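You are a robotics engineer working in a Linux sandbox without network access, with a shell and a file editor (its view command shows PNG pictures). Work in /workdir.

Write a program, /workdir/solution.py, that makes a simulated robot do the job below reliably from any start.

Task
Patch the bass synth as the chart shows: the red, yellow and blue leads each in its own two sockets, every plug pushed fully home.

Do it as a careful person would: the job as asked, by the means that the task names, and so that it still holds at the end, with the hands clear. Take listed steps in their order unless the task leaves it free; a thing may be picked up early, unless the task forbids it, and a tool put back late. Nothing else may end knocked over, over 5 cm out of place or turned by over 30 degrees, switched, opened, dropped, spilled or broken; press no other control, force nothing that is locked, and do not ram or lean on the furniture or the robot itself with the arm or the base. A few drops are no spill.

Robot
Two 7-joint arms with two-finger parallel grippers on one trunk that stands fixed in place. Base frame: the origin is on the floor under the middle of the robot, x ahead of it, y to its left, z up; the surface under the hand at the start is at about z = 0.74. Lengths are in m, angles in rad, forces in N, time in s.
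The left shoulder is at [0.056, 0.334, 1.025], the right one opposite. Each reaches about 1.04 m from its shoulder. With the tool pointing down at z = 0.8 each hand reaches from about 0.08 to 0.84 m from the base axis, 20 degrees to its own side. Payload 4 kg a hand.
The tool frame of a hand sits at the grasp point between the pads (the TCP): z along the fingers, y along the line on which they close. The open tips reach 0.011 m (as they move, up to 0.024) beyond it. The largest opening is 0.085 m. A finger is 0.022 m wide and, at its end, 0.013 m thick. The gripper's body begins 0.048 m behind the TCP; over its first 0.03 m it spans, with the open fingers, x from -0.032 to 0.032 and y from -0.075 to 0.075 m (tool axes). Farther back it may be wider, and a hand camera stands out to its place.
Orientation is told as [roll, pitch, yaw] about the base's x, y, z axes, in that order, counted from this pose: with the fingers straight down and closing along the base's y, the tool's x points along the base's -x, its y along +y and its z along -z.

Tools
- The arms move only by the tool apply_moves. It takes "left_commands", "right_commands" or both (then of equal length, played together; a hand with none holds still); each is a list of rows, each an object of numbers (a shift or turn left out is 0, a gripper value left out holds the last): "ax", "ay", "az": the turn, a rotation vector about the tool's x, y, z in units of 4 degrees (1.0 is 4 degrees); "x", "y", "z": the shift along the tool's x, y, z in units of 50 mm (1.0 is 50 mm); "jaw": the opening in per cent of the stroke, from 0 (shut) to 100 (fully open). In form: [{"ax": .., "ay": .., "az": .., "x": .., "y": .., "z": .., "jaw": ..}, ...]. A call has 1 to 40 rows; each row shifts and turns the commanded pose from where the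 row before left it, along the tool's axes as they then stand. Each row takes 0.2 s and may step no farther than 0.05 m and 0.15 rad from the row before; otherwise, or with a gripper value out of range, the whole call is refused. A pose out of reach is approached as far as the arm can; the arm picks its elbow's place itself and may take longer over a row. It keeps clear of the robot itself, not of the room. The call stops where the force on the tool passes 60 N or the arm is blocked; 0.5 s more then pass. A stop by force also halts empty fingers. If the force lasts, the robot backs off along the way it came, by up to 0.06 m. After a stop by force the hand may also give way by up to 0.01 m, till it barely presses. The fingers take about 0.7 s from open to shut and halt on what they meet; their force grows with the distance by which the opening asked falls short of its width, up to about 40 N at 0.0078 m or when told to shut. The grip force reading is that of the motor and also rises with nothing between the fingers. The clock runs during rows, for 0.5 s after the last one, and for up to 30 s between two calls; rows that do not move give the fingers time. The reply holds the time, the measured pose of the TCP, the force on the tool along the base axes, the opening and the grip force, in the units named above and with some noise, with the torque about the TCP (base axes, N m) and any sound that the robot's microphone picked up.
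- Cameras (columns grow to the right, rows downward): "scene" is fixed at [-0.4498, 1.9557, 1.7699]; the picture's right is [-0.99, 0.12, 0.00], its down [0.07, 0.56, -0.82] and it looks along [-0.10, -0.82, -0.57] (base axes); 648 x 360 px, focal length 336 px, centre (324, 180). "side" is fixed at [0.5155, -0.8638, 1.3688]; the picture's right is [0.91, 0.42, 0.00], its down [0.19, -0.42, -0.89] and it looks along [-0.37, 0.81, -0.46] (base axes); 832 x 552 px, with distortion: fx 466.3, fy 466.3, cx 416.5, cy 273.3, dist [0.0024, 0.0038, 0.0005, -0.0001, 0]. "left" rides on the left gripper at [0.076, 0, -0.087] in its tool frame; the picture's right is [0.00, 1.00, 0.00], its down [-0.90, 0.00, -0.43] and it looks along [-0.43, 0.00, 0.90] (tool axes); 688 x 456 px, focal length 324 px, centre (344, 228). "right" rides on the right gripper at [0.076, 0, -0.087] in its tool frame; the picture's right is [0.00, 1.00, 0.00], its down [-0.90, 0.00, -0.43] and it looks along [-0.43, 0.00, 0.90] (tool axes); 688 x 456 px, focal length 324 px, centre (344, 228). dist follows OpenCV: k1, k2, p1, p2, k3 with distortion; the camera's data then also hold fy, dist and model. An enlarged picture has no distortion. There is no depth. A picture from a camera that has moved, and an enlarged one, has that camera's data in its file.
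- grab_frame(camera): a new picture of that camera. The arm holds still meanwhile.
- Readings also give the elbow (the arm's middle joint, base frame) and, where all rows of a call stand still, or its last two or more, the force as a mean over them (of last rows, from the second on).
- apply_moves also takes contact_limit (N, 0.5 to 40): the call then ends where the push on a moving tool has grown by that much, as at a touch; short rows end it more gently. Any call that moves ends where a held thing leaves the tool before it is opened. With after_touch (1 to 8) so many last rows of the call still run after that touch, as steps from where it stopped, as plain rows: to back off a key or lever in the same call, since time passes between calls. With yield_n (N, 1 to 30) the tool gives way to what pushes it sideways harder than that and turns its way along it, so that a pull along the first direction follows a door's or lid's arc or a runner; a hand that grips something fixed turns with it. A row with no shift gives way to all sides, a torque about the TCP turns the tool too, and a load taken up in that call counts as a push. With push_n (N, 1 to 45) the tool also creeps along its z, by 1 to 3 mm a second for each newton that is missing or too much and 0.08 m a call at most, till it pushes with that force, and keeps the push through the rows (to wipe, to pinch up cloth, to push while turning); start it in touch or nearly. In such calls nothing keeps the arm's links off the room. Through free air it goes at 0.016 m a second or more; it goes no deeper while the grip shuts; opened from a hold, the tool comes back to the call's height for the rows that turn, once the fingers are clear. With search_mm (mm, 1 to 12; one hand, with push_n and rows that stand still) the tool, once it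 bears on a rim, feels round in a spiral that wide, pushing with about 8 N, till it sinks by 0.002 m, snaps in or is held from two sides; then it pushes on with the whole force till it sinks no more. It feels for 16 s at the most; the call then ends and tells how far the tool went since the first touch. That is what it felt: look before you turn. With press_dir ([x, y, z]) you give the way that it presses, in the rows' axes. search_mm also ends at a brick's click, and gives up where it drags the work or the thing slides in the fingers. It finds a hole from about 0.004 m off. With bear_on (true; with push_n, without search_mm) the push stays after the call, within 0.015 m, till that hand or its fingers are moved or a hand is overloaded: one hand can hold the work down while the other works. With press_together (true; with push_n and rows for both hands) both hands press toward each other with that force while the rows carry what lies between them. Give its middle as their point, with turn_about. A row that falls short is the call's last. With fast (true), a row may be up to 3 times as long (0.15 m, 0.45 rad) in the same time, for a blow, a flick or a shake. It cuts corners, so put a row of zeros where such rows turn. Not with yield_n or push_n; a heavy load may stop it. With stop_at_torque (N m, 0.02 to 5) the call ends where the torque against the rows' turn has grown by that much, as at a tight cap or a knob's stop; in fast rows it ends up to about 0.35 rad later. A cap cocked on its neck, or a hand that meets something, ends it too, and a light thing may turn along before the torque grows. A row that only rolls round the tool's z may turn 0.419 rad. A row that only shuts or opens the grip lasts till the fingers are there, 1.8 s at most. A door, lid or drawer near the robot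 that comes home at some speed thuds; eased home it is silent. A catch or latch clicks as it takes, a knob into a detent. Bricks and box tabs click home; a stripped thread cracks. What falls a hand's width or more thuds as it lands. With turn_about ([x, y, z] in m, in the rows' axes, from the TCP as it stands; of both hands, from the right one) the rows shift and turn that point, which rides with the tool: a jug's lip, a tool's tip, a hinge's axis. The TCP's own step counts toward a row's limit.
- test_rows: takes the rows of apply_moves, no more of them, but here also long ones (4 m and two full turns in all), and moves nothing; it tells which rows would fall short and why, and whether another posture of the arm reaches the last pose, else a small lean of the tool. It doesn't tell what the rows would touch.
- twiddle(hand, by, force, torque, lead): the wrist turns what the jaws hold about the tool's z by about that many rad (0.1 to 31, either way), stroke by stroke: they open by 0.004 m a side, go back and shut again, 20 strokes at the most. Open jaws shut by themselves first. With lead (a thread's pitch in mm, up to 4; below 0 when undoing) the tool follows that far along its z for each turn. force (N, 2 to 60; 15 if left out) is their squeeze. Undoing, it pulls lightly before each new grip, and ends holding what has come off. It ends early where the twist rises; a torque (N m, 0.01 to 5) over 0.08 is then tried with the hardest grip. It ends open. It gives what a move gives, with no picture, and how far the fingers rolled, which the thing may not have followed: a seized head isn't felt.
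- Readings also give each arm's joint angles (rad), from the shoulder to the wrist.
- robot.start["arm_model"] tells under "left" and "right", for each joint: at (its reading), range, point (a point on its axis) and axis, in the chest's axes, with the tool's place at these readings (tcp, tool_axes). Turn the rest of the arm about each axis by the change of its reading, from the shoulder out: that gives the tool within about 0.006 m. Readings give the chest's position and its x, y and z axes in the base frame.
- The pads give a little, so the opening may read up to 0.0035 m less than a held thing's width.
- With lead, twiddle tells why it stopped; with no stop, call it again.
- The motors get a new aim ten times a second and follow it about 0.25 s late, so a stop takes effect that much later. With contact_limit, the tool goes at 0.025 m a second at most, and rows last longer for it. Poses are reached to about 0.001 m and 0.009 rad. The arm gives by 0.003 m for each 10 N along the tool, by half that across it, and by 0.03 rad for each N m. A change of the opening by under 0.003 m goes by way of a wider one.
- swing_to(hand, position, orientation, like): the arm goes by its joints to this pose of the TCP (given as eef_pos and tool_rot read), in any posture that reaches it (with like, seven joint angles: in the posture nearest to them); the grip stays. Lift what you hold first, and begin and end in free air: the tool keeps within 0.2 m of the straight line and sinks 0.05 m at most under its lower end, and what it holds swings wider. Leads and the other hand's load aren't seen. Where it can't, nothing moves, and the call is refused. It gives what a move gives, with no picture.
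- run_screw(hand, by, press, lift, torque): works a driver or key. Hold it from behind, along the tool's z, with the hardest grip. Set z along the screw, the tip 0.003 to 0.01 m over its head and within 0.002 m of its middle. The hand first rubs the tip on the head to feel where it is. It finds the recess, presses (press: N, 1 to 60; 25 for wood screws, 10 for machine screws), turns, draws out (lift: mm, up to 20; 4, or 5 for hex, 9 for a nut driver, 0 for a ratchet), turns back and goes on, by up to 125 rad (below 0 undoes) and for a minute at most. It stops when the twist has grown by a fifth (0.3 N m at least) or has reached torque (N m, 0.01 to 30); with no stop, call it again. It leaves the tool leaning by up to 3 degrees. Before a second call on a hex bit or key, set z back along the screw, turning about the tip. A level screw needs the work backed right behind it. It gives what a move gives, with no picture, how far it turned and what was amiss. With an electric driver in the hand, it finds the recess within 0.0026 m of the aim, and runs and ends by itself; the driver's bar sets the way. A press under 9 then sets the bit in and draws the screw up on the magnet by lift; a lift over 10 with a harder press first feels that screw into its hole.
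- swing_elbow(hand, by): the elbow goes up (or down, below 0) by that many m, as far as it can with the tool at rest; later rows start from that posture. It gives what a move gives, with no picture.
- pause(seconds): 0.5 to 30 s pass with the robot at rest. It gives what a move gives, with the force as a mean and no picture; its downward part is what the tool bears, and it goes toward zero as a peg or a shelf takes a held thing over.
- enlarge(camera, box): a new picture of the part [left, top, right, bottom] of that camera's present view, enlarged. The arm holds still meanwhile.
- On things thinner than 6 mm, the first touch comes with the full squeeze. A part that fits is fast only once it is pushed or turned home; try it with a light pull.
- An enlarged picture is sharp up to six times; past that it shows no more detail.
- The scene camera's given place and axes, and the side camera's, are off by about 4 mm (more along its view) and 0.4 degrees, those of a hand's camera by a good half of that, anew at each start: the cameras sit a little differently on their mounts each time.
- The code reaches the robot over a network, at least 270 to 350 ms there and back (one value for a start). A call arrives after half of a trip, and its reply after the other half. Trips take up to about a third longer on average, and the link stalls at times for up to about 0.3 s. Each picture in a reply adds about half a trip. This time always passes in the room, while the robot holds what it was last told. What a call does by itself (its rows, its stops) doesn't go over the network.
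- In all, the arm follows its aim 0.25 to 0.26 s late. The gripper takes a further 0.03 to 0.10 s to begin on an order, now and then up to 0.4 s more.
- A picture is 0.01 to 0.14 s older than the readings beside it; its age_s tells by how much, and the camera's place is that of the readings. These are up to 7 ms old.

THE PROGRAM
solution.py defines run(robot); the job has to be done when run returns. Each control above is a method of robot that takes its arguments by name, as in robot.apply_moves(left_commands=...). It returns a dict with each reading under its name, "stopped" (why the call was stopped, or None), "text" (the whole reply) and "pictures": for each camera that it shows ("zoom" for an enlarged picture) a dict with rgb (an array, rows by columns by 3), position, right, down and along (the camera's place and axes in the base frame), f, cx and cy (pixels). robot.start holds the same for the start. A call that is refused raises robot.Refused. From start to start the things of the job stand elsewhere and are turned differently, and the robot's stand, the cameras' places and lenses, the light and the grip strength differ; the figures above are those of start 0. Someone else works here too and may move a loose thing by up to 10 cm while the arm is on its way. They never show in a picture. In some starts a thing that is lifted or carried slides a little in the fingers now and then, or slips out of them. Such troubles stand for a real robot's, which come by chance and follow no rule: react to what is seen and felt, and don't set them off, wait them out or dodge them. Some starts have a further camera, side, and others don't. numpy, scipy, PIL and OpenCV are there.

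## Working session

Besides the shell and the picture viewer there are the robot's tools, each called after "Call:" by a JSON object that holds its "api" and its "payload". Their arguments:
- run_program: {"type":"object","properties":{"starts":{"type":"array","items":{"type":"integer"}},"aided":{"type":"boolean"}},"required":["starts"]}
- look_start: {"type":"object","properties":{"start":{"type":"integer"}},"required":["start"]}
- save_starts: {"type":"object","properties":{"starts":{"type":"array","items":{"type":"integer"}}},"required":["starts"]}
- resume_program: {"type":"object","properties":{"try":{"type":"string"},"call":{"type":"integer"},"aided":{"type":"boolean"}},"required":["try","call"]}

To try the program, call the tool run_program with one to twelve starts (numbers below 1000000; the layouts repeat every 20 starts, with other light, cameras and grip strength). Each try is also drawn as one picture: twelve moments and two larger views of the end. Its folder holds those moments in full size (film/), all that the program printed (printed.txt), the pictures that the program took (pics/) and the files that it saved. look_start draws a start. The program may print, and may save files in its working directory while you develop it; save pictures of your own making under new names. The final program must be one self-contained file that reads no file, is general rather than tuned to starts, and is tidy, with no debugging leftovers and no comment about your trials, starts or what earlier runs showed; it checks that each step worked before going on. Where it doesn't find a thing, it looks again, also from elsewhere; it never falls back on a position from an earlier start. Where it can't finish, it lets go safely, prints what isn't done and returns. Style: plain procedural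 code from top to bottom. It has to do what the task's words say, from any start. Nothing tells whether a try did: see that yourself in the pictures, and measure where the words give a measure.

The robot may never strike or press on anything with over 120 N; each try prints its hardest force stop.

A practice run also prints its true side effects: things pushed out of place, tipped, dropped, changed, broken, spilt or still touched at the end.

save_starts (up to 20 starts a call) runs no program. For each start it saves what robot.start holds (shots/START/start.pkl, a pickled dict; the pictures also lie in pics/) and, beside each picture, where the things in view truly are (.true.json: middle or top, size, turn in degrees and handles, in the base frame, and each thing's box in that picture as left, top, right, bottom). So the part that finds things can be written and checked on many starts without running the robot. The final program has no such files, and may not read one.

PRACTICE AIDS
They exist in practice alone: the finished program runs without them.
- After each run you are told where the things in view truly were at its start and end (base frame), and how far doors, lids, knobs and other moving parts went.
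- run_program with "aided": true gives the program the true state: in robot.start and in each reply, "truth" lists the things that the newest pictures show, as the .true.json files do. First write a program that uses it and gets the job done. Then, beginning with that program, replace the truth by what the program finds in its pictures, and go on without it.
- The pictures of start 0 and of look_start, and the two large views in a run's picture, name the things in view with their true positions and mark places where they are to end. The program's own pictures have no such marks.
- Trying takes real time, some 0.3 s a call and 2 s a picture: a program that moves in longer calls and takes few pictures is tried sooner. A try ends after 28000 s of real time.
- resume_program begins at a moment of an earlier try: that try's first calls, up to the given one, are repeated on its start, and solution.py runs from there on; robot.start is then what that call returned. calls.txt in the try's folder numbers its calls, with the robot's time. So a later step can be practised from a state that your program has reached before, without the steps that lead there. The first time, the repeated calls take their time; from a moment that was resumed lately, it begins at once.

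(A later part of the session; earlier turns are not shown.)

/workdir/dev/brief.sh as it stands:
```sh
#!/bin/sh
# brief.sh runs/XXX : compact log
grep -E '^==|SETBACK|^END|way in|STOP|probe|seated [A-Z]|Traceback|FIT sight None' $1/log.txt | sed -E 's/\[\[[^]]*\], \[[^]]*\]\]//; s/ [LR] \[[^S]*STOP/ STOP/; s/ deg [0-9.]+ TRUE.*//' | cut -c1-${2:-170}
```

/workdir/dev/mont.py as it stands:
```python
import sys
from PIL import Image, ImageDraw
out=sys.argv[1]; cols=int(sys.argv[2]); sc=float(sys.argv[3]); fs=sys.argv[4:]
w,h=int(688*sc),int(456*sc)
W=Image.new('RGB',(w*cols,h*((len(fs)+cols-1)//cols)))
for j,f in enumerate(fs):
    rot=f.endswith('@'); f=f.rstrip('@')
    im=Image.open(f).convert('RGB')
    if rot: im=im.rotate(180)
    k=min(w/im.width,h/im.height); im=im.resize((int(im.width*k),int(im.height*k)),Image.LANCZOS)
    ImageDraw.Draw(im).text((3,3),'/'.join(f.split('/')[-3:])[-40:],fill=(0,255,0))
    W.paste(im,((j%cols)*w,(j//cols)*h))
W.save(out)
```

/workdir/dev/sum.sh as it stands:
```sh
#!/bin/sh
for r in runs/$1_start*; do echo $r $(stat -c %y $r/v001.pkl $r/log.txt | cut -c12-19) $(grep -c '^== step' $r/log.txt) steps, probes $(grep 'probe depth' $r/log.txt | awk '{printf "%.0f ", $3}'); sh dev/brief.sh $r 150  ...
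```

Call:
{"api": "run_program", "payload": {"starts": [15004,33015,35017,35006,30017,35015,30013,33002,32001,31007,33019,32014]}}

```text
start 15004: the program ran to its end; ended at 776 s after 338 calls; force stops 0; side effects: none; picture: runs/038_start15004/film.png
truly, at the start (base frame, m): patch lead middle [0.364, 0.142, 0.743]; patch plug middle [0.394, 0.316, 0.747], turned -10.0 degrees; patch plug middle [0.333, -0.031, 0.747], turned -10.0 degrees; patch lead middle [0.371, -0.035, 0.743]; patch plug middle [0.382, 0.141, 0.747], turned -4.0 degrees; patch plug middle [0.359, -0.21, 0.747], turned -4.0 degrees; patch lead middle [0.442, 0.008, 0.743]; patch plug middle [0.447, 0.184, 0.747], turned -2.0 degrees; patch plug middle [0.437, -0.168, 0.747], turned -2.0 degrees; bass synth tone knob middle [0.537, 0.134, 0.805], turned to 200.0 degrees (shut 0.0, open 300.0); bass synth tune knob middle [0.599, 0.129, 0.805], turned to 150.0 degrees (shut 0.0, open 300.0); bass synth decay knob middle [0.532, 0.072, 0.805], turned to 120.0 degrees (shut 0.0, open 300.0); bass synth rate knob middle [0.594, 0.067, 0.805], turned to 90.0 degrees (shut 0.0, open 300.0); diffuser block middle [0.412, -0.376, 0.78], turned -92.0 degrees; diffuser block middle [0.34, -0.377, 0.78], turned -86.0 degrees; diffuser block middle [0.484, -0.377, 0.78], turned -92.0 degrees
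truly, at the end (base frame, m): patch lead middle [0.537, -0.007, 0.909]; patch plug middle [0.563, 0.001, 0.807], turned 95.0 degrees; patch plug middle [0.517, 0.005, 0.807], turned -2.0 degrees; patch lead middle [0.538, -0.073, 0.908]; patch plug middle [0.514, -0.036, 0.807], turned 95.0 degrees; patch plug middle [0.553, -0.121, 0.807], turned 73.0 degrees; patch lead middle [0.554, -0.058, 0.907]; patch plug middle [0.606, -0.043, 0.807], turned 100.0 degrees; patch plug middle [0.51, -0.077, 0.807], turned 71.0 degrees; diffuser block middle [0.412, -0.376, 0.78], turned -92.0 degrees; diffuser block middle [0.484, -0.377, 0.78], turned -92.0 degrees; diffuser block middle [0.34, -0.377, 0.78], turned -86.0 degrees; diffuser block middle [0.556, -0.375, 0.78], turned -93.0 degrees; diffuser block middle [0.412, -0.456, 0.755], turned -90.0 degrees; diffuser block middle [0.484, -0.46, 0.755], turned -93.0 degrees; diffuser block middle [0.34, -0.458, 0.755], turned -91.0 degrees
truly, parts that move: bass synth tone knob turns from 0 (shut) to 300 (open) degrees: 200 at the start, 200 to 200 on the way, 200 at the end; bass synth tune knob turns from 0 (shut) to 300 (open) degrees: 150 at the start, 150 to 150 on the way, 150 at the end; bass synth decay knob turns from 0 (shut) to 300 (open) degrees: 120 at the start, 120 to 120 on the way, 120 at the end; bass synth rate knob turns from 0 (shut) to 300 (open) degrees: 90 at the start, 90 to 90 on the way, 90 at the end
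blue lead: a plug has to be gripped afresh
All three leads are patched.

start 33015: the program ran to its end; ended at 775 s after 360 calls; force stops 0; side effects: none; picture: runs/038_start33015/film.png
truly, at the start (base frame, m): patch lead middle [0.278, -0.023, 0.743]; patch plug middle [0.277, 0.153, 0.747], turned 0.0 degrees; patch plug middle [0.279, -0.199, 0.747], turned 0.0 degrees; patch lead middle [0.329, -0.04, 0.743]; patch plug middle [0.336, 0.135, 0.747], turned -3.0 degrees; patch plug middle [0.321, -0.216, 0.747], turned -3.0 degrees; patch lead middle [0.376, -0.031, 0.743]; patch plug middle [0.382, 0.145, 0.747], turned -2.0 degrees; patch plug middle [0.369, -0.207, 0.747], turned -2.0 degrees; diffuser block middle [0.578, -0.38, 0.78], turned -94.0 degrees; diffuser block middle [0.506, -0.375, 0.78], turned -93.0 degrees; diffuser block middle [0.434, -0.377, 0.78], turned -92.0 degrees; diffuser block middle [0.578, -0.455, 0.755], turned -91.0 degrees; diffuser block middle [0.506, -0.457, 0.755], turned -91.0 degrees; bass synth tone knob middle [0.499, 0.092, 0.805], turned to 200.0 degrees (shut 0.0, open 300.0); diffuser block middle [0.434, -0.46, 0.755], turned -93.0 degrees
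truly, at the end (base frame, m): patch lead middle [0.493, -0.052, 0.908]; patch plug middle [0.522, -0.041, 0.807], turned 107.0 degrees; patch plug middle [0.476, -0.037, 0.807], turned -18.0 degrees; patch lead middle [0.51, -0.097, 0.892]; patch plug middle [0.472, -0.077, 0.807], turned 90.0 degrees; patch plug middle [0.509, -0.164, 0.807], turned 77.0 degrees; patch lead middle [0.508, -0.094, 0.905]; patch plug middle [0.563, -0.087, 0.807], turned 104.0 degrees; patch plug middle [0.467, -0.118, 0.807], turned 64.0 degrees; diffuser block middle [0.434, -0.377, 0.78], turned -92.0 degrees; diffuser block middle [0.362, -0.376, 0.78], turned -92.0 degrees; diffuser block middle [0.506, -0.375, 0.78], turned -93.0 degrees; diffuser block middle [0.29, -0.377, 0.78], turned -86.0 degrees; diffuser block middle [0.434, -0.46, 0.755], turned -93.0 degrees; diffuser block middle [0.578, -0.38, 0.78], turned -94.0 degrees; diffuser block middle [0.362, -0.456, 0.755], turned -90.0 degrees
truly, parts that move: bass synth tone knob turns from 0 (shut) to 300 (open) degrees: 200 at the start, 200 to 200 on the way, 200 at the end; bass synth rate knob turns from 0 (shut) to 300 (open) degrees: 90 at the start, 90 to 90 on the way, 90 at the end; bass synth decay knob turns from 0 (shut) to 300 (open) degrees: 120 at the start, 120 to 120 on the way, 120 at the end; bass synth tune knob turns from 0 (shut) to 300 (open) degrees: 150 at the start, 150 to 150 on the way, 150 at the end
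blue lead: a plug has to be gripped afresh
All three leads are patched.

start 35017: the program ran to its end; ended at 796 s after 365 calls; force stops 0; side effects: none; picture: runs/038_start35017/film.png
truly, at the start (base frame, m): patch lead middle [0.289, -0.097, 0.743]; patch plug middle [0.319, 0.077, 0.747], turned -10.0 degrees; patch plug middle [0.26, -0.27, 0.747], turned -10.0 degrees; patch lead middle [0.352, -0.089, 0.743]; patch plug middle [0.364, 0.087, 0.747], turned -4.0 degrees; patch plug middle [0.339, -0.265, 0.747], turned -4.0 degrees; patch lead middle [0.401, -0.08, 0.743]; patch plug middle [0.41, 0.096, 0.747], turned -3.0 degrees; patch plug middle [0.392, -0.256, 0.747], turned -3.0 degrees; bass synth tone knob middle [0.494, 0.011, 0.805], turned to 200.0 degrees (shut 0.0, open 300.0); bass synth decay knob middle [0.494, -0.051, 0.805], turned to 120.0 degrees (shut 0.0, open 300.0); bass synth tune knob middle [0.556, 0.011, 0.805], turned to 150.0 degrees (shut 0.0, open 300.0); bass synth rate knob middle [0.556, -0.051, 0.805], turned to 90.0 degrees (shut 0.0, open 300.0); diffuser block middle [0.434, -0.477, 0.78], turned -92.0 degrees; diffuser block middle [0.506, -0.475, 0.78], turned -93.0 degrees; diffuser block middle [0.362, -0.476, 0.78], turned -92.0 degrees
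truly, at the end (base frame, m): patch lead middle [0.511, -0.13, 0.909]; patch plug middle [0.484, -0.118, 0.807], turned 131.0 degrees; patch plug middle [0.53, -0.119, 0.807], turned 70.0 degrees; patch lead middle [0.526, -0.191, 0.902]; patch plug middle [0.484, -0.159, 0.807], turned 160.0 degrees; patch plug middle [0.53, -0.242, 0.807], turned 81.0 degrees; patch lead middle [0.542, -0.222, 0.848]; patch plug middle [0.576, -0.16, 0.807], turned 84.0 degrees; patch plug middle [0.484, -0.201, 0.807], turned 60.0 degrees; diffuser block middle [0.434, -0.477, 0.78], turned -92.0 degrees; diffuser block middle [0.362, -0.476, 0.78], turned -92.0 degrees; demo tin middle [0.395, 0.39, 0.748], turned -90.0 degrees; diffuser block middle [0.506, -0.475, 0.78], turned -93.0 degrees; strap lock box middle [0.485, 0.39, 0.749], turned -86.0 degrees; harmonica box middle [0.31, 0.39, 0.751], turned -93.0 degrees; diffuser block middle [0.29, -0.477, 0.78], turned -86.0 degrees
truly, parts that move: bass synth tone knob turns from 0 (shut) to 300 (open) degrees: 200 at the start, 200 to 200 on the way, 200 at the end; bass synth decay knob turns from 0 (shut) to 300 (open) degrees: 120 at the start, 120 to 120 on the way, 120 at the end; bass synth tune knob turns from 0 (shut) to 300 (open) degrees: 150 at the start, 150 to 150 on the way, 150 at the end; bass synth rate knob turns from 0 (shut) to 300 (open) degrees: 90 at the start, 90 to 90 on the way, 90 at the end
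red lead: the sockets are not where they were
red lead: the sockets are not where they were
blue lead: a plug has to be gripped afresh
All three leads are patched.

start 35006: the program ran to its end; ended at 732 s after 341 calls; force stops 0; side effects: none; picture: runs/038_start35006/film.png
truly, at the start (base frame, m): patch lead middle [0.333, -0.035, 0.743]; patch plug middle [0.344, 0.141, 0.747], turned -3.0 degrees; patch plug middle [0.323, -0.21, 0.747], turned -3.0 degrees; patch lead middle [0.405, -0.062, 0.743]; patch plug middle [0.413, 0.113, 0.747], turned -3.0 degrees; patch plug middle [0.397, -0.238, 0.747], turned -3.0 degrees; patch lead middle [0.476, 0.001, 0.743]; patch plug middle [0.475, 0.177, 0.747], turned 0.0 degrees; patch plug middle [0.477, -0.174, 0.747], turned 0.0 degrees; bass synth tone knob middle [0.548, 0.112, 0.805], turned to 200.0 degrees (shut 0.0, open 300.0); diffuser block middle [0.484, -0.427, 0.78], turned -92.0 degrees; diffuser block middle [0.412, -0.426, 0.78], turned -92.0 degrees; bass synth decay knob middle [0.551, 0.05, 0.805], turned to 120.0 degrees (shut 0.0, open 300.0); diffuser block middle [0.556, -0.425, 0.78], turned -93.0 degrees; diffuser block middle [0.34, -0.427, 0.78], turned -86.0 degrees; bass synth tune knob middle [0.61, 0.115, 0.805], turned to 150.0 degrees (shut 0.0, open 300.0)
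truly, at the end (base frame, m): patch lead middle [0.564, -0.032, 0.908]; patch plug middle [0.59, -0.016, 0.807], turned 104.0 degrees; patch plug middle [0.544, -0.018, 0.807], turned -20.0 degrees; patch lead middle [0.577, -0.093, 0.908]; patch plug middle [0.546, -0.059, 0.807], turned 95.0 degrees; patch plug middle [0.596, -0.139, 0.807], turned 74.0 degrees; patch lead middle [0.589, -0.082, 0.907]; patch plug middle [0.638, -0.055, 0.807], turned 102.0 degrees; patch plug middle [0.548, -0.1, 0.807], turned 70.0 degrees; diffuser block middle [0.412, -0.426, 0.78], turned -92.0 degrees; diffuser block middle [0.484, -0.427, 0.78], turned -92.0 degrees; diffuser block middle [0.34, -0.427, 0.78], turned -86.0 degrees; diffuser block middle [0.556, -0.425, 0.78], turned -93.0 degrees; demo tin middle [0.445, 0.44, 0.748], turned -90.0 degrees; harmonica box middle [0.36, 0.44, 0.751], turned -93.0 degrees; diffuser block middle [0.412, -0.505, 0.755], turned -90.0 degrees
truly, parts that move: bass synth tone knob turns from 0 (shut) to 300 (open) degrees: 200 at the start, 200 to 200 on the way, 200 at the end; bass synth decay knob turns from 0 (shut) to 300 (open) degrees: 120 at the start, 120 to 120 on the way, 120 at the end; bass synth tune knob turns from 0 (shut) to 300 (open) degrees: 150 at the start, 150 to 150 on the way, 150 at the end; bass synth rate knob turns from 0 (shut) to 300 (open) degrees: 90 at the start, 90 to 90 on the way, 90 at the end
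blue lead: a plug has to be gripped afresh
All three leads are patched.

start 30017: the program ran to its end; ended at 882 s after 397 calls; force stops 0; side effects: none; picture: runs/038_start30017/film.png
truly, at the start (base frame, m): patch lead middle [0.289, -0.097, 0.743]; patch plug middle [0.319, 0.077, 0.747], turned -10.0 degrees; patch plug middle [0.26, -0.27, 0.747], turned -10.0 degrees; patch lead middle [0.352, -0.089, 0.743]; patch plug middle [0.364, 0.087, 0.747], turned -4.0 degrees; patch plug middle [0.339, -0.265, 0.747], turned -4.0 degrees; patch lead middle [0.401, -0.08, 0.743]; patch plug middle [0.411, 0.096, 0.747], turned -3.0 degrees; patch plug middle [0.392, -0.256, 0.747], turned -3.0 degrees; bass synth tune knob middle [0.556, 0.011, 0.805], turned to 150.0 degrees (shut 0.0, open 300.0); bass synth tone knob middle [0.494, 0.011, 0.805], turned to 200.0 degrees (shut 0.0, open 300.0); bass synth rate knob middle [0.556, -0.051, 0.805], turned to 90.0 degrees (shut 0.0, open 300.0); bass synth decay knob middle [0.494, -0.051, 0.805], turned to 120.0 degrees (shut 0.0, open 300.0); diffuser block middle [0.506, -0.475, 0.78], turned -93.0 degrees; diffuser block middle [0.434, -0.477, 0.78], turned -92.0 degrees; diffuser block middle [0.578, -0.48, 0.78], turned -94.0 degrees
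truly, at the end (base frame, m): patch lead middle [0.516, -0.127, 0.909]; patch plug middle [0.484, -0.119, 0.807], turned 152.0 degrees; patch plug middle [0.53, -0.119, 0.807], turned 66.0 degrees; patch lead middle [0.527, -0.192, 0.902]; patch plug middle [0.484, -0.16, 0.807], turned 162.0 degrees; patch plug middle [0.53, -0.242, 0.807], turned 75.0 degrees; patch lead middle [0.542, -0.216, 0.856]; patch plug middle [0.576, -0.16, 0.807], turned 57.0 degrees; patch plug middle [0.484, -0.201, 0.807], turned 84.0 degrees; diffuser block middle [0.434, -0.477, 0.78], turned -92.0 degrees; diffuser block middle [0.362, -0.476, 0.78], turned -92.0 degrees; demo tin middle [0.395, 0.39, 0.748], turned -90.0 degrees; diffuser block middle [0.506, -0.475, 0.78], turned -93.0 degrees; strap lock box middle [0.485, 0.39, 0.749], turned -86.0 degrees; harmonica box middle [0.31, 0.39, 0.751], turned -93.0 degrees; diffuser block middle [0.29, -0.477, 0.78], turned -86.0 degrees
truly, parts that move: bass synth tune knob turns from 0 (shut) to 300 (open) degrees: 150 at the start, 150 to 150 on the way, 150 at the end; bass synth tone knob turns from 0 (shut) to 300 (open) degrees: 200 at the start, 200 to 200 on the way, 200 at the end; bass synth rate knob turns from 0 (shut) to 300 (open) degrees: 90 at the start, 90 to 90 on the way, 90 at the end; bass synth decay knob turns from 0 (shut) to 300 (open) degrees: 120 at the start, 120 to 120 on the way, 120 at the end
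red lead: the sockets are not where they were
red lead: the sockets are not where they were
blue lead: a plug has to be gripped afresh
All three leads are patched.

start 35015: the program ran to its end; ended at 765 s after 346 calls; force stops 0; side effects: none; picture: runs/038_start35015/film.png
truly, at the start (base frame, m): patch lead middle [0.329, -0.04, 0.743]; patch plug middle [0.336, 0.135, 0.747], turned -3.0 degrees; patch lead middle [0.376, -0.031, 0.743]; patch plug middle [0.382, 0.145, 0.747], turned -2.0 degrees; patch plug middle [0.369, -0.207, 0.747], turned -2.0 degrees; bass synth tone knob middle [0.499, 0.092, 0.805], turned to 200.0 degrees (shut 0.0, open 300.0); bass synth tune knob middle [0.56, 0.085, 0.805], turned to 150.0 degrees (shut 0.0, open 300.0); bass synth decay knob middle [0.492, 0.03, 0.805], turned to 120.0 degrees (shut 0.0, open 300.0); bass synth rate knob middle [0.554, 0.023, 0.805], turned to 90.0 degrees (shut 0.0, open 300.0); diffuser block middle [0.506, -0.375, 0.78], turned -93.0 degrees; diffuser block middle [0.434, -0.377, 0.78], turned -92.0 degrees; diffuser block middle [0.578, -0.38, 0.78], turned -94.0 degrees; diffuser block middle [0.362, -0.376, 0.78], turned -92.0 degrees; bass synth middle [0.525, -0.04, 0.769], turned -96.0 degrees; diffuser block middle [0.29, -0.377, 0.78], turned -86.0 degrees; diffuser block middle [0.506, -0.457, 0.755], turned -91.0 degrees
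truly, at the end (base frame, m): patch lead middle [0.49, -0.058, 0.906]; patch plug middle [0.522, -0.042, 0.807], turned 103.0 degrees; patch plug middle [0.476, -0.037, 0.807], turned -22.0 degrees; patch lead middle [0.498, -0.125, 0.907]; patch plug middle [0.472, -0.077, 0.807], turned 105.0 degrees; patch plug middle [0.509, -0.164, 0.807], turned 56.0 degrees; patch lead middle [0.513, -0.096, 0.907]; patch plug middle [0.563, -0.087, 0.807], turned 101.0 degrees; patch plug middle [0.467, -0.118, 0.807], turned 71.0 degrees; diffuser block middle [0.434, -0.377, 0.78], turned -92.0 degrees; diffuser block middle [0.362, -0.376, 0.78], turned -92.0 degrees; diffuser block middle [0.506, -0.375, 0.78], turned -93.0 degrees; diffuser block middle [0.29, -0.377, 0.78], turned -86.0 degrees; diffuser block middle [0.434, -0.46, 0.755], turned -93.0 degrees; diffuser block middle [0.578, -0.38, 0.78], turned -94.0 degrees; diffuser block middle [0.362, -0.456, 0.755], turned -90.0 degrees
truly, parts that move: bass synth tone knob turns from 0 (shut) to 300 (open) degrees: 200 at the start, 200 to 200 on the way, 200 at the end; bass synth tune knob turns from 0 (shut) to 300 (open) degrees: 150 at the start, 150 to 150 on the way, 150 at the end; bass synth decay knob turns from 0 (shut) to 300 (open) degrees: 120 at the start, 120 to 120 on the way, 120 at the end; bass synth rate knob turns from 0 (shut) to 300 (open) degrees: 90 at the start, 90 to 90 on the way, 90 at the end
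blue lead: a plug has to be gripped afresh
All three leads are patched.

start 30013: the program ran to its end; ended at 698 s after 325 calls; force stops 0; side effects: none; picture: runs/038_start30013/film.png
truly, at the start (base frame, m): patch lead middle [0.276, 0.015, 0.743]; patch plug middle [0.285, 0.191, 0.747], turned -3.0 degrees; patch plug middle [0.268, -0.161, 0.747], turned -3.0 degrees; patch lead middle [0.352, 0.021, 0.743]; patch plug middle [0.348, 0.197, 0.747], turned 1.0 degrees; patch plug middle [0.355, -0.155, 0.747], turned 1.0 degrees; patch lead middle [0.413, 0.088, 0.743]; patch plug middle [0.415, 0.264, 0.747], turned -1.0 degrees; patch plug middle [0.41, -0.088, 0.747], turned -1.0 degrees; bass synth tone knob middle [0.534, 0.077, 0.805], turned to 200.0 degrees (shut 0.0, open 300.0); bass synth decay knob middle [0.528, 0.015, 0.805], turned to 120.0 degrees (shut 0.0, open 300.0); bass synth tune knob middle [0.595, 0.071, 0.805], turned to 150.0 degrees (shut 0.0, open 300.0); bass synth middle [0.562, -0.054, 0.769], turned -95.0 degrees; bass synth rate knob middle [0.59, 0.009, 0.805], turned to 90.0 degrees (shut 0.0, open 300.0); diffuser block middle [0.506, -0.425, 0.78], turned -93.0 degrees; diffuser block middle [0.434, -0.427, 0.78], turned -92.0 degrees
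truly, at the end (base frame, m): patch lead middle [0.534, -0.063, 0.909]; patch plug middle [0.558, -0.056, 0.807], turned 94.0 degrees; patch plug middle [0.513, -0.052, 0.807], turned 2.0 degrees; patch lead middle [0.536, -0.131, 0.907]; patch plug middle [0.509, -0.093, 0.807], turned 91.0 degrees; patch plug middle [0.547, -0.179, 0.807], turned 72.0 degrees; patch lead middle [0.548, -0.134, 0.905]; patch plug middle [0.6, -0.101, 0.807], turned 105.0 degrees; patch plug middle [0.505, -0.134, 0.807], turned 62.0 degrees; diffuser block middle [0.434, -0.427, 0.78], turned -92.0 degrees; diffuser block middle [0.362, -0.426, 0.78], turned -92.0 degrees; diffuser block middle [0.506, -0.425, 0.78], turned -93.0 degrees; diffuser block middle [0.29, -0.427, 0.78], turned -86.0 degrees; demo tin middle [0.395, 0.44, 0.748], turned -90.0 degrees; strap lock box middle [0.485, 0.44, 0.749], turned -86.0 degrees; diffuser block middle [0.578, -0.43, 0.78], turned -94.0 degrees
truly, parts that move: bass synth tone knob turns from 0 (shut) to 300 (open) degrees: 200 at the start, 200 to 200 on the way, 200 at the end; bass synth decay knob turns from 0 (shut) to 300 (open) degrees: 120 at the start, 120 to 120 on the way, 120 at the end; bass synth tune knob turns from 0 (shut) to 300 (open) degrees: 150 at the start, 150 to 150 on the way, 150 at the end; bass synth rate knob turns from 0 (shut) to 300 (open) degrees: 90 at the start, 90 to 90 on the way, 90 at the end
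All three leads are patched.

start 33002: the program ran to its end; ended at 752 s after 344 calls; force stops 0; side effects: none; picture: runs/038_start33002/film.png
truly, at the start (base frame, m): patch lead middle [0.301, -0.024, 0.743]; patch plug middle [0.311, 0.151, 0.747], turned -3.0 degrees; patch plug middle [0.29, -0.2, 0.747], turned -3.0 degrees; patch lead middle [0.347, -0.089, 0.743]; patch plug middle [0.352, 0.087, 0.747], turned -2.0 degrees; patch plug middle [0.342, -0.265, 0.747], turned -2.0 degrees; patch lead middle [0.429, -0.037, 0.743]; patch plug middle [0.424, 0.139, 0.747], turned 2.0 degrees; patch plug middle [0.435, -0.213, 0.747], turned 2.0 degrees; bass synth tone knob middle [0.529, 0.102, 0.805], turned to 200.0 degrees (shut 0.0, open 300.0); bass synth tune knob middle [0.591, 0.095, 0.805], turned to 150.0 degrees (shut 0.0, open 300.0); bass synth decay knob middle [0.523, 0.04, 0.805], turned to 120.0 degrees (shut 0.0, open 300.0); bass synth rate knob middle [0.584, 0.033, 0.805], turned to 90.0 degrees (shut 0.0, open 300.0); diffuser block middle [0.434, -0.427, 0.78], turned -92.0 degrees; diffuser block middle [0.506, -0.425, 0.78], turned -93.0 degrees; bass synth middle [0.556, -0.03, 0.769], turned -96.0 degrees
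truly, at the end (base frame, m): patch lead middle [0.528, -0.037, 0.909]; patch plug middle [0.553, -0.032, 0.807], turned 93.0 degrees; patch plug middle [0.507, -0.027, 0.807], turned 10.0 degrees; patch lead middle [0.526, -0.104, 0.908]; patch plug middle [0.503, -0.068, 0.807], turned 90.0 degrees; patch plug middle [0.54, -0.154, 0.807], turned 73.0 degrees; patch lead middle [0.541, -0.093, 0.907]; patch plug middle [0.594, -0.077, 0.807], turned 102.0 degrees; patch plug middle [0.498, -0.109, 0.807], turned 66.0 degrees; diffuser block middle [0.434, -0.427, 0.78], turned -92.0 degrees; diffuser block middle [0.362, -0.426, 0.78], turned -92.0 degrees; diffuser block middle [0.506, -0.425, 0.78], turned -93.0 degrees; diffuser block middle [0.29, -0.427, 0.78], turned -86.0 degrees; demo tin middle [0.395, 0.44, 0.748], turned -90.0 degrees; strap lock box middle [0.485, 0.44, 0.749], turned -86.0 degrees; diffuser block middle [0.578, -0.43, 0.78], turned -94.0 degrees
truly, parts that move: bass synth tone knob turns from 0 (shut) to 300 (open) degrees: 200 at the start, 200 to 200 on the way, 200 at the end; bass synth tune knob turns from 0 (shut) to 300 (open) degrees: 150 at the start, 150 to 150 on the way, 150 at the end; bass synth decay knob turns from 0 (shut) to 300 (open) degrees: 120 at the start, 120 to 120 on the way, 120 at the end; bass synth rate knob turns from 0 (shut) to 300 (open) degrees: 90 at the start, 90 to 90 on the way, 90 at the end
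blue lead: a plug has to be gripped afresh
All three leads are patched.

start 32001: the program ran to its end; ended at 734 s after 328 calls; force stops 0; side effects: none; picture: runs/038_start32001/film.png
truly, at the start (base frame, m): patch lead middle [0.278, -0.031, 0.743]; patch plug middle [0.268, 0.145, 0.747], turned 3.0 degrees; patch plug middle [0.289, -0.206, 0.747], turned 3.0 degrees; patch lead middle [0.33, 0.001, 0.743]; patch plug middle [0.332, 0.177, 0.747], turned -1.0 degrees; patch plug middle [0.329, -0.175, 0.747], turned -1.0 degrees; patch lead middle [0.41, -0.031, 0.743]; patch plug middle [0.418, 0.145, 0.747], turned -3.0 degrees; patch plug middle [0.402, -0.207, 0.747], turned -3.0 degrees; bass synth decay knob middle [0.519, 0.106, 0.805], turned to 120.0 degrees (shut 0.0, open 300.0); bass synth tone knob middle [0.529, 0.167, 0.805], turned to 200.0 degrees (shut 0.0, open 300.0); bass synth rate knob middle [0.58, 0.096, 0.805], turned to 90.0 degrees (shut 0.0, open 300.0); bass synth tune knob middle [0.59, 0.157, 0.805], turned to 150.0 degrees (shut 0.0, open 300.0); bass synth middle [0.548, 0.034, 0.769], turned -99.0 degrees; diffuser block middle [0.434, -0.377, 0.78], turned -92.0 degrees; diffuser block middle [0.362, -0.376, 0.78], turned -92.0 degrees
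truly, at the end (base frame, m): patch lead middle [0.512, 0.017, 0.905]; patch plug middle [0.545, 0.033, 0.807], turned 106.0 degrees; patch plug middle [0.5, 0.04, 0.807], turned -24.0 degrees; patch lead middle [0.515, -0.054, 0.906]; patch plug middle [0.493, -0.001, 0.807], turned 102.0 degrees; patch plug middle [0.526, -0.089, 0.807], turned 58.0 degrees; patch lead middle [0.539, -0.038, 0.907]; patch plug middle [0.584, -0.015, 0.807], turned 94.0 degrees; patch plug middle [0.487, -0.041, 0.807], turned 64.0 degrees; diffuser block middle [0.434, -0.377, 0.78], turned -92.0 degrees; diffuser block middle [0.362, -0.376, 0.78], turned -92.0 degrees; diffuser block middle [0.506, -0.375, 0.78], turned -93.0 degrees; diffuser block middle [0.29, -0.377, 0.78], turned -86.0 degrees; diffuser block middle [0.434, -0.46, 0.755], turned -93.0 degrees; diffuser block middle [0.362, -0.456, 0.755], turned -90.0 degrees; diffuser block middle [0.578, -0.38, 0.78], turned -94.0 degrees
truly, parts that move: bass synth decay knob turns from 0 (shut) to 300 (open) degrees: 120 at the start, 120 to 120 on the way, 120 at the end; bass synth tone knob turns from 0 (shut) to 300 (open) degrees: 200 at the start, 200 to 200 on the way, 200 at the end; bass synth rate knob turns from 0 (shut) to 300 (open) degrees: 90 at the start, 90 to 90 on the way, 90 at the end; bass synth tune knob turns from 0 (shut) to 300 (open) degrees: 150 at the start, 150 to 150 on the way, 150 at the end
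blue lead: a plug has to be gripped afresh
All three leads are patched.

start 31007: the program ran to its end; ended at 700 s after 315 calls; force stops 0; side effects: none; picture: runs/038_start31007/film.png
truly, at the start (base frame, m): patch lead middle [0.399, 0.006, 0.743]; patch plug middle [0.375, 0.18, 0.747], turned -172.0 degrees; patch plug middle [0.422, -0.169, 0.747], turned 8.0 degrees; patch lead middle [0.414, 0.096, 0.745]; patch plug middle [0.444, 0.269, 0.746], turned 169.0 degrees; patch plug middle [0.38, -0.076, 0.747], turned -8.0 degrees; patch lead middle [0.488, 0.065, 0.743]; patch plug middle [0.482, 0.241, 0.747], turned 2.0 degrees; patch plug middle [0.494, -0.111, 0.747], turned 2.0 degrees; bass synth tone knob middle [0.63, 0.172, 0.805], turned to 200.0 degrees (shut 0.0, open 300.0); bass synth decay knob middle [0.618, 0.111, 0.805], turned to 120.0 degrees (shut 0.0, open 300.0); diffuser block middle [0.462, -0.326, 0.78], turned -92.0 degrees; diffuser block middle [0.39, -0.327, 0.78], turned -86.0 degrees; diffuser block middle [0.534, -0.327, 0.78], turned -92.0 degrees; bass synth tune knob middle [0.691, 0.16, 0.805], turned to 150.0 degrees (shut 0.0, open 300.0); bass synth rate knob middle [0.678, 0.099, 0.805], turned to 90.0 degrees (shut 0.0, open 300.0)
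truly, at the end (base frame, m): patch lead middle [0.615, 0.034, 0.909]; patch plug middle [0.641, 0.037, 0.807], turned 91.0 degrees; patch plug middle [0.595, 0.046, 0.807], turned 1.0 degrees; patch lead middle [0.608, -0.049, 0.907]; patch plug middle [0.587, 0.006, 0.807], turned 120.0 degrees; patch plug middle [0.617, -0.084, 0.807], turned 56.0 degrees; patch lead middle [0.625, -0.039, 0.905]; patch plug middle [0.678, -0.012, 0.807], turned 105.0 degrees; patch plug middle [0.579, -0.034, 0.807], turned 61.0 degrees; diffuser block middle [0.39, -0.327, 0.78], turned -86.0 degrees; diffuser block middle [0.462, -0.326, 0.78], turned -92.0 degrees; diffuser block middle [0.534, -0.327, 0.78], turned -92.0 degrees; diffuser block middle [0.39, -0.407, 0.755], turned -91.0 degrees; diffuser block middle [0.462, -0.405, 0.755], turned -90.0 degrees; diffuser block middle [0.534, -0.41, 0.755], turned -93.0 degrees; diffuser block middle [0.606, -0.325, 0.78], turned -93.0 degrees
truly, parts that move: bass synth tone knob turns from 0 (shut) to 300 (open) degrees: 200 at the start, 200 to 200 on the way, 200 at the end; bass synth decay knob turns from 0 (shut) to 300 (open) degrees: 120 at the start, 120 to 120 on the way, 120 at the end; bass synth tune knob turns from 0 (shut) to 300 (open) degrees: 150 at the start, 150 to 150 on the way, 150 at the end; bass synth rate knob turns from 0 (shut) to 300 (open) degrees: 90 at the start, 90 to 90 on the way, 90 at the end
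All three leads are patched.

start 33019: the program ran to its end; ended at 865 s after 410 calls; force stops 0; side effects: none; picture: runs/038_start33019/film.png
truly, at the start (base frame, m): patch lead middle [0.416, 0.088, 0.743]; patch plug middle [0.464, 0.258, 0.747], turned 169.0 degrees; patch plug middle [0.349, -0.075, 0.747], turned -24.0 degrees; patch lead middle [0.405, 0.041, 0.745]; patch plug middle [0.365, 0.212, 0.746], turned 14.0 degrees; patch plug middle [0.432, -0.132, 0.746], turned -175.0 degrees; patch lead middle [0.543, 0.094, 0.743]; patch plug middle [0.598, 0.262, 0.747], turned 162.0 degrees; patch plug middle [0.488, -0.073, 0.747], turned -18.0 degrees; bass synth tone knob middle [0.568, 0.05, 0.806], turned to 200.0 degrees (shut 0.0, open 300.0); bass synth tune knob middle [0.63, 0.051, 0.806], turned to 150.0 degrees (shut 0.0, open 300.0); bass synth decay knob middle [0.569, -0.012, 0.806], turned to 120.0 degrees (shut 0.0, open 300.0); bass synth rate knob middle [0.631, -0.011, 0.805], turned to 90.0 degrees (shut 0.0, open 300.0); bass synth middle [0.609, -0.077, 0.769], turned -90.0 degrees; strap lock box middle [0.535, 0.44, 0.749], turned -86.0 degrees; demo tin middle [0.445, 0.44, 0.748], turned -90.0 degrees
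truly, at the end (base frame, m): patch lead middle [0.581, -0.089, 0.909]; patch plug middle [0.606, -0.079, 0.807], turned 91.0 degrees; patch plug middle [0.56, -0.08, 0.807], turned 2.0 degrees; patch lead middle [0.588, -0.154, 0.906]; patch plug middle [0.56, -0.12, 0.807], turned 87.0 degrees; patch plug middle [0.607, -0.202, 0.807], turned 90.0 degrees; patch lead middle [0.597, -0.127, 0.847]; patch plug middle [0.652, -0.12, 0.807], turned -168.0 degrees; patch plug middle [0.56, -0.161, 0.807], turned 35.0 degrees; diffuser block middle [0.412, -0.426, 0.78], turned -92.0 degrees; diffuser block middle [0.484, -0.427, 0.78], turned -92.0 degrees; diffuser block middle [0.34, -0.427, 0.78], turned -86.0 degrees; diffuser block middle [0.556, -0.425, 0.78], turned -93.0 degrees; demo tin middle [0.445, 0.44, 0.748], turned -90.0 degrees; harmonica box middle [0.36, 0.44, 0.751], turned -93.0 degrees; diffuser block middle [0.412, -0.505, 0.755], turned -90.0 degrees
truly, parts that move: bass synth tone knob turns from 0 (shut) to 300 (open) degrees: 200 at the start, 200 to 200 on the way, 200 at the end; bass synth tune knob turns from 0 (shut) to 300 (open) degrees: 150 at the start, 150 to 150 on the way, 150 at the end; bass synth decay knob turns from 0 (shut) to 300 (open) degrees: 120 at the start, 120 to 120 on the way, 120 at the end; bass synth rate knob turns from 0 (shut) to 300 (open) degrees: 90 at the start, 90 to 90 on the way, 90 at the end
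blue lead: a plug has to be gripped afresh
All three leads are patched.

start 32014: the program ran to its end; ended at 653 s after 314 calls; force stops 0; side effects: none; picture: runs/038_start32014/film.png
truly, at the start (base frame, m): patch lead middle [0.362, 0.083, 0.744]; patch plug middle [0.374, 0.259, 0.747], turned -4.0 degrees; patch plug middle [0.341, -0.091, 0.747], turned 24.0 degrees; patch lead middle [0.359, -0.014, 0.744]; patch plug middle [0.38, 0.16, 0.747], turned -1.0 degrees; patch plug middle [0.338, -0.189, 0.747], turned 172.0 degrees; patch lead middle [0.461, -0.036, 0.743]; patch plug middle [0.491, 0.138, 0.747], turned -10.0 degrees; patch plug middle [0.43, -0.209, 0.747], turned -10.0 degrees; bass synth tone knob middle [0.58, 0.127, 0.805], turned to 200.0 degrees (shut 0.0, open 300.0); bass synth decay knob middle [0.584, 0.065, 0.805], turned to 120.0 degrees (shut 0.0, open 300.0); diffuser block middle [0.484, -0.377, 0.78], turned -92.0 degrees; diffuser block middle [0.412, -0.376, 0.78], turned -92.0 degrees; bass synth tune knob middle [0.642, 0.131, 0.805], turned to 150.0 degrees (shut 0.0, open 300.0); diffuser block middle [0.556, -0.375, 0.78], turned -93.0 degrees; bass synth rate knob middle [0.645, 0.069, 0.805], turned to 90.0 degrees (shut 0.0, open 300.0)
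truly, at the end (base frame, m): patch lead middle [0.592, -0.022, 0.905]; patch plug middle [0.624, 0.0, 0.807], turned 111.0 degrees; patch plug middle [0.578, -0.003, 0.807], turned -17.0 degrees; patch lead middle [0.615, -0.079, 0.908]; patch plug middle [0.581, -0.044, 0.807], turned 92.0 degrees; patch plug middle [0.632, -0.123, 0.807], turned 86.0 degrees; patch lead middle [0.63, -0.07, 0.906]; patch plug middle [0.673, -0.038, 0.807], turned 94.0 degrees; patch plug middle [0.583, -0.085, 0.807], turned 73.0 degrees; diffuser block middle [0.412, -0.376, 0.78], turned -92.0 degrees; diffuser block middle [0.484, -0.377, 0.78], turned -92.0 degrees; diffuser block middle [0.34, -0.377, 0.78], turned -86.0 degrees; diffuser block middle [0.556, -0.375, 0.78], turned -93.0 degrees; diffuser block middle [0.412, -0.455, 0.755], turned -90.0 degrees; diffuser block middle [0.484, -0.46, 0.755], turned -93.0 degrees; diffuser block middle [0.34, -0.457, 0.755], turned -91.0 degrees
truly, parts that move: bass synth tone knob turns from 0 (shut) to 300 (open) degrees: 200 at the start, 200 to 200 on the way, 200 at the end; bass synth decay knob turns from 0 (shut) to 300 (open) degrees: 120 at the start, 120 to 120 on the way, 120 at the end; bass synth tune knob turns from 0 (shut) to 300 (open) degrees: 150 at the start, 150 to 150 on the way, 150 at the end; bass synth rate knob turns from 0 (shut) to 300 (open) degrees: 90 at the start, 90 to 90 on the way, 90 at the end
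All three leads are patched.
```

```bash
cd /workdir; sh dev/sum.sh 038 6; for r in runs/038_start35017 runs/038_start30017; do grep -n -E '^  synth|way in|SETBACK|look_at_socket\]|^synth' $r/log.txt | cut -c1-170 | head -40; done
```

```text
runs/038_start15004 18:53:30 19:07:16 14 steps, probes 13 13 12 12 13 13
      1 SETBACK blue a plug has to be gripped afresh
runs/038_start30013 18:54:01 19:06:29 12 steps, probes 12 12 12 15 12 14
runs/038_start30017 18:54:32 19:10:28 17 steps, probes 12 13 12 13 12 12
      2 SETBACK red the sockets are not where they were
      1 SETBACK blue a plug has to be gripped afresh
runs/038_start31007 18:54:33 19:07:12 12 steps, probes 12 2 13 11 12 12 11
runs/038_start32001 18:53:31 19:07:26 14 steps, probes 12 13 12 12 12 13
      1 SETBACK blue a plug has to be gripped afresh
runs/038_start32014 18:54:01 19:06:21 12 steps, probes 12 11 11 12 11 11
runs/038_start33002 18:54:29 19:07:46 14 steps, probes 12 13 13 11 14 13
      1 SETBACK blue a plug has to be gripped afresh
runs/038_start33015 18:53:31 19:07:58 14 steps, probes 13 12 11 13 11 12
      1 SETBACK blue a plug has to be gripped afresh
runs/038_start33019 18:53:32 19:10:02 15 steps, probes 12 13 12 12 12 12
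      1 ~109.8 #42 travel<glide<rise STOP stopped in row 5 (left hand): the force on the tool changed by as much as was asked; the commanded pose now li
      1 SETBACK blue a plug has to be gripped afresh
      1 ~550.6 #257 shift<close_on<push_again STOP stopped in row 5 (left hand): the force on the tool changed by as much as was asked; the commanded pose now
runs/038_start35006 18:54:00 19:07:19 14 steps, probes 12 13 12 12 11 11
      1 SETBACK blue a plug has to be gripped afresh
runs/038_start35015 18:53:58 19:07:51 14 steps, probes 14 12 15 12 13 12
      1 SETBACK blue a plug has to be gripped afresh
runs/038_start35017 18:54:34 19:09:17 16 steps, probes 14 11 12 13 11 13
      2 SETBACK red the sockets are not where they were
      1 SETBACK blue a plug has to be gripped afresh
7:synth [0.5346, -0.1185, 0.7989, 0.0004] [534.6, -118.5, 0.9, 0.4] (0, 12)
79:way in right RAMP 75.000
82:way in right RAMP 75.000
85:[v021 right look_at_socket]
86:  synth None (4)
87:SETBACK red the sockets are not where they were
98:way in right RAMP 65.000
101:way in right RAMP 65.000
104:[v026 right look_at_socket]
105:  synth None (4)
106:SETBACK red the sockets are not where they were
117:way in right RAMP 85.000
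120:way in right RAMP 85.000
123:[v031 right look_at_socket]
124:  synth [0.6172, -1.0727, 0.2092, 0.8525] (4, 5)
127:[v032 right look_at_socket]
128:  synth None (0)
165:way in left FILTER 35.000
169:[v034 left look_at_socket]
170:  synth [-0.3766, 0.9414, 0.0054, -1.4241] (0, 1, 6, 7, 8, 10, 11)
173:[v035 left look_at_socket]
174:  synth [-0.1497, 0.1183, -0.05, -0.147] (0, 1, 6, 7, 10, 11)
259:SETBACK blue a plug has to be gripped afresh
288:way in left GATE 105.000
291:way in left GATE 105.000
294:[v052 left look_at_socket]
295:  synth [0.0346, 0.1864, -0.0347, -0.0688] (0, 1, 3, 6, 7, 10, 11)
298:[v053 left look_at_socket]
299:  synth [-0.1224, -0.3804, -0.1573, 1.1079] (3, 5, 6, 7, 10, 11)
338:way in right LEVEL 75.000
341:[v055 right look_at_socket]
342:  synth [0.2638, -1.0642, 0.1211, 0.9545] (0, 2, 3, 5, 10)
345:[v056 right look_at_socket]
346:  synth [0.1678, -0.1843, 0.3474, 0.0538] (0, 2, 5, 6)
426:way in right WOBBLE 75.000
429:way in right WOBBLE 75.000
432:[v068 right look_at_socket]
433:  synth [0.1117, 0.2247, -0.2818, 0.9479] (2, 5, 7)
436:[v069 right look_at_socket]
437:  synth [-0.2051, 0.0083, 0.0787, -0.4941] (2, 5)
7:synth [0.5309, -0.1194, 0.7998, -0.003] [530.9, -119.4, 1.8, -3.0] (0, 11)
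79:way in right RAMP 75.000
82:way in right RAMP 75.000
85:[v021 right look_at_socket]
86:  synth None (4)
87:SETBACK red the sockets are not where they were
98:way in right RAMP 65.000
101:way in right RAMP 65.000
104:[v026 right look_at_socket]
105:  synth None (4)
106:SETBACK red the sockets are not where they were
117:way in right RAMP 85.000
120:way in right RAMP 85.000
123:[v031 right look_at_socket]
124:  synth [-1.3, -0.1, 0.2, -3.5] (4, 5)
127:[v032 right look_at_socket]
128:  synth [0.0, -0.1, 0.6, -1.8] (0, 5)
160:way in left FILTER 40.000
164:[v034 left look_at_socket]
165:  synth [1.3, 0.2, -0.6, 5.1] (0, 1, 6, 7, 8, 10, 11)
168:[v035 left look_at_socket]
169:  synth [-0.3346, -0.0826, -0.0624, -0.0236] (0, 1, 6, 7, 10, 11)
255:SETBACK blue a plug has to be gripped afresh
284:way in left GATE 110.000
287:way in left GATE 110.000
290:[v052 left look_at_socket]
291:  synth [0.2513, -0.0492, 0.0127, 0.0632] (1, 3, 6, 10, 11)
294:[v053 left look_at_socket]
295:  synth [-0.1718, 0.082, -0.4155, 0.1344] (3, 5, 6, 10, 11)
334:way in right LEVEL 75.000
337:[v055 right look_at_socket]
338:  synth [-0.8, -0.0, 0.4, -3.2] (0, 2, 3, 5, 10)
341:[v056 right look_at_socket]
342:  synth [-0.0957, -0.2292, 0.2909, 1.13] (0, 2, 5, 6)
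423:way in right WOBBLE 75.000
426:way in right WOBBLE 75.000
429:[v068 right look_at_socket]
430:  synth [-0.1062, 0.0491, -0.4702, 1.0188] (2, 5, 7)
433:[v069 right look_at_socket]
434:  synth [-0.045, 0.1468, 0.1683, -0.2124] (2, 5)
```

```bash
cd /workdir; python dev/vs.py 038_start35017 3 0.66 21 26 31 32 68 69; cat dev/vs.py; for r in runs/038_start*; do echo $r $(grep -E '^  synth' $r/log.txt | sed -E 's/.*\((.*)\)$/\1/' | awk -F, '{printf "%d ", NF}'); done
```

```text
import sys,pickle,subprocess
r=sys.argv[1]; cols=sys.argv[2]; sc=sys.argv[3]; fs=[]
for k in sys.argv[4:]:
    d=pickle.load(open(f'/workdir/runs/{r}/v{int(k):03d}.pkl','rb')); f=f'/tmp/v/{r}_{k}.png'
    open(f,'wb').write(bytes(d['png'])); fs.append(f)
subprocess.run(['python','/workdir/dev/mont.py','/tmp/v/m.png',cols,sc]+fs)
runs/038_start15004 7 6 8 7 7 7 5 4 3 3 5 3
runs/038_start30013 6 6 8 7 7 6 6 4 5 3 3 2
runs/038_start30017 1 1 2 2 7 6 5 5 5 4 3 2 5 5
runs/038_start31007 7 6 7 6 6 5 7 5 5 3 3 4 4
runs/038_start32001 6 6 8 7 6 7 4 4 3 3 5 4
runs/038_start32014 8 5 8 7 6 5 5 4 4 6 3 3
runs/038_start33002 6 6 8 6 6 5 6 5 4 3 3 2
runs/038_start33015 6 6 6 6 6 6 5 4 3 3 3 2
runs/038_start33019 6 6 8 7 5 6 3 3 4 3 3 2
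runs/038_start35006 7 5 6 5 7 6 5 5 4 3 7 5
runs/038_start35015 6 6 9 8 7 6 6 5 4 3 3 2
runs/038_start35017 1 1 2 1 7 6 7 6 5 4 3 2 6 6
```

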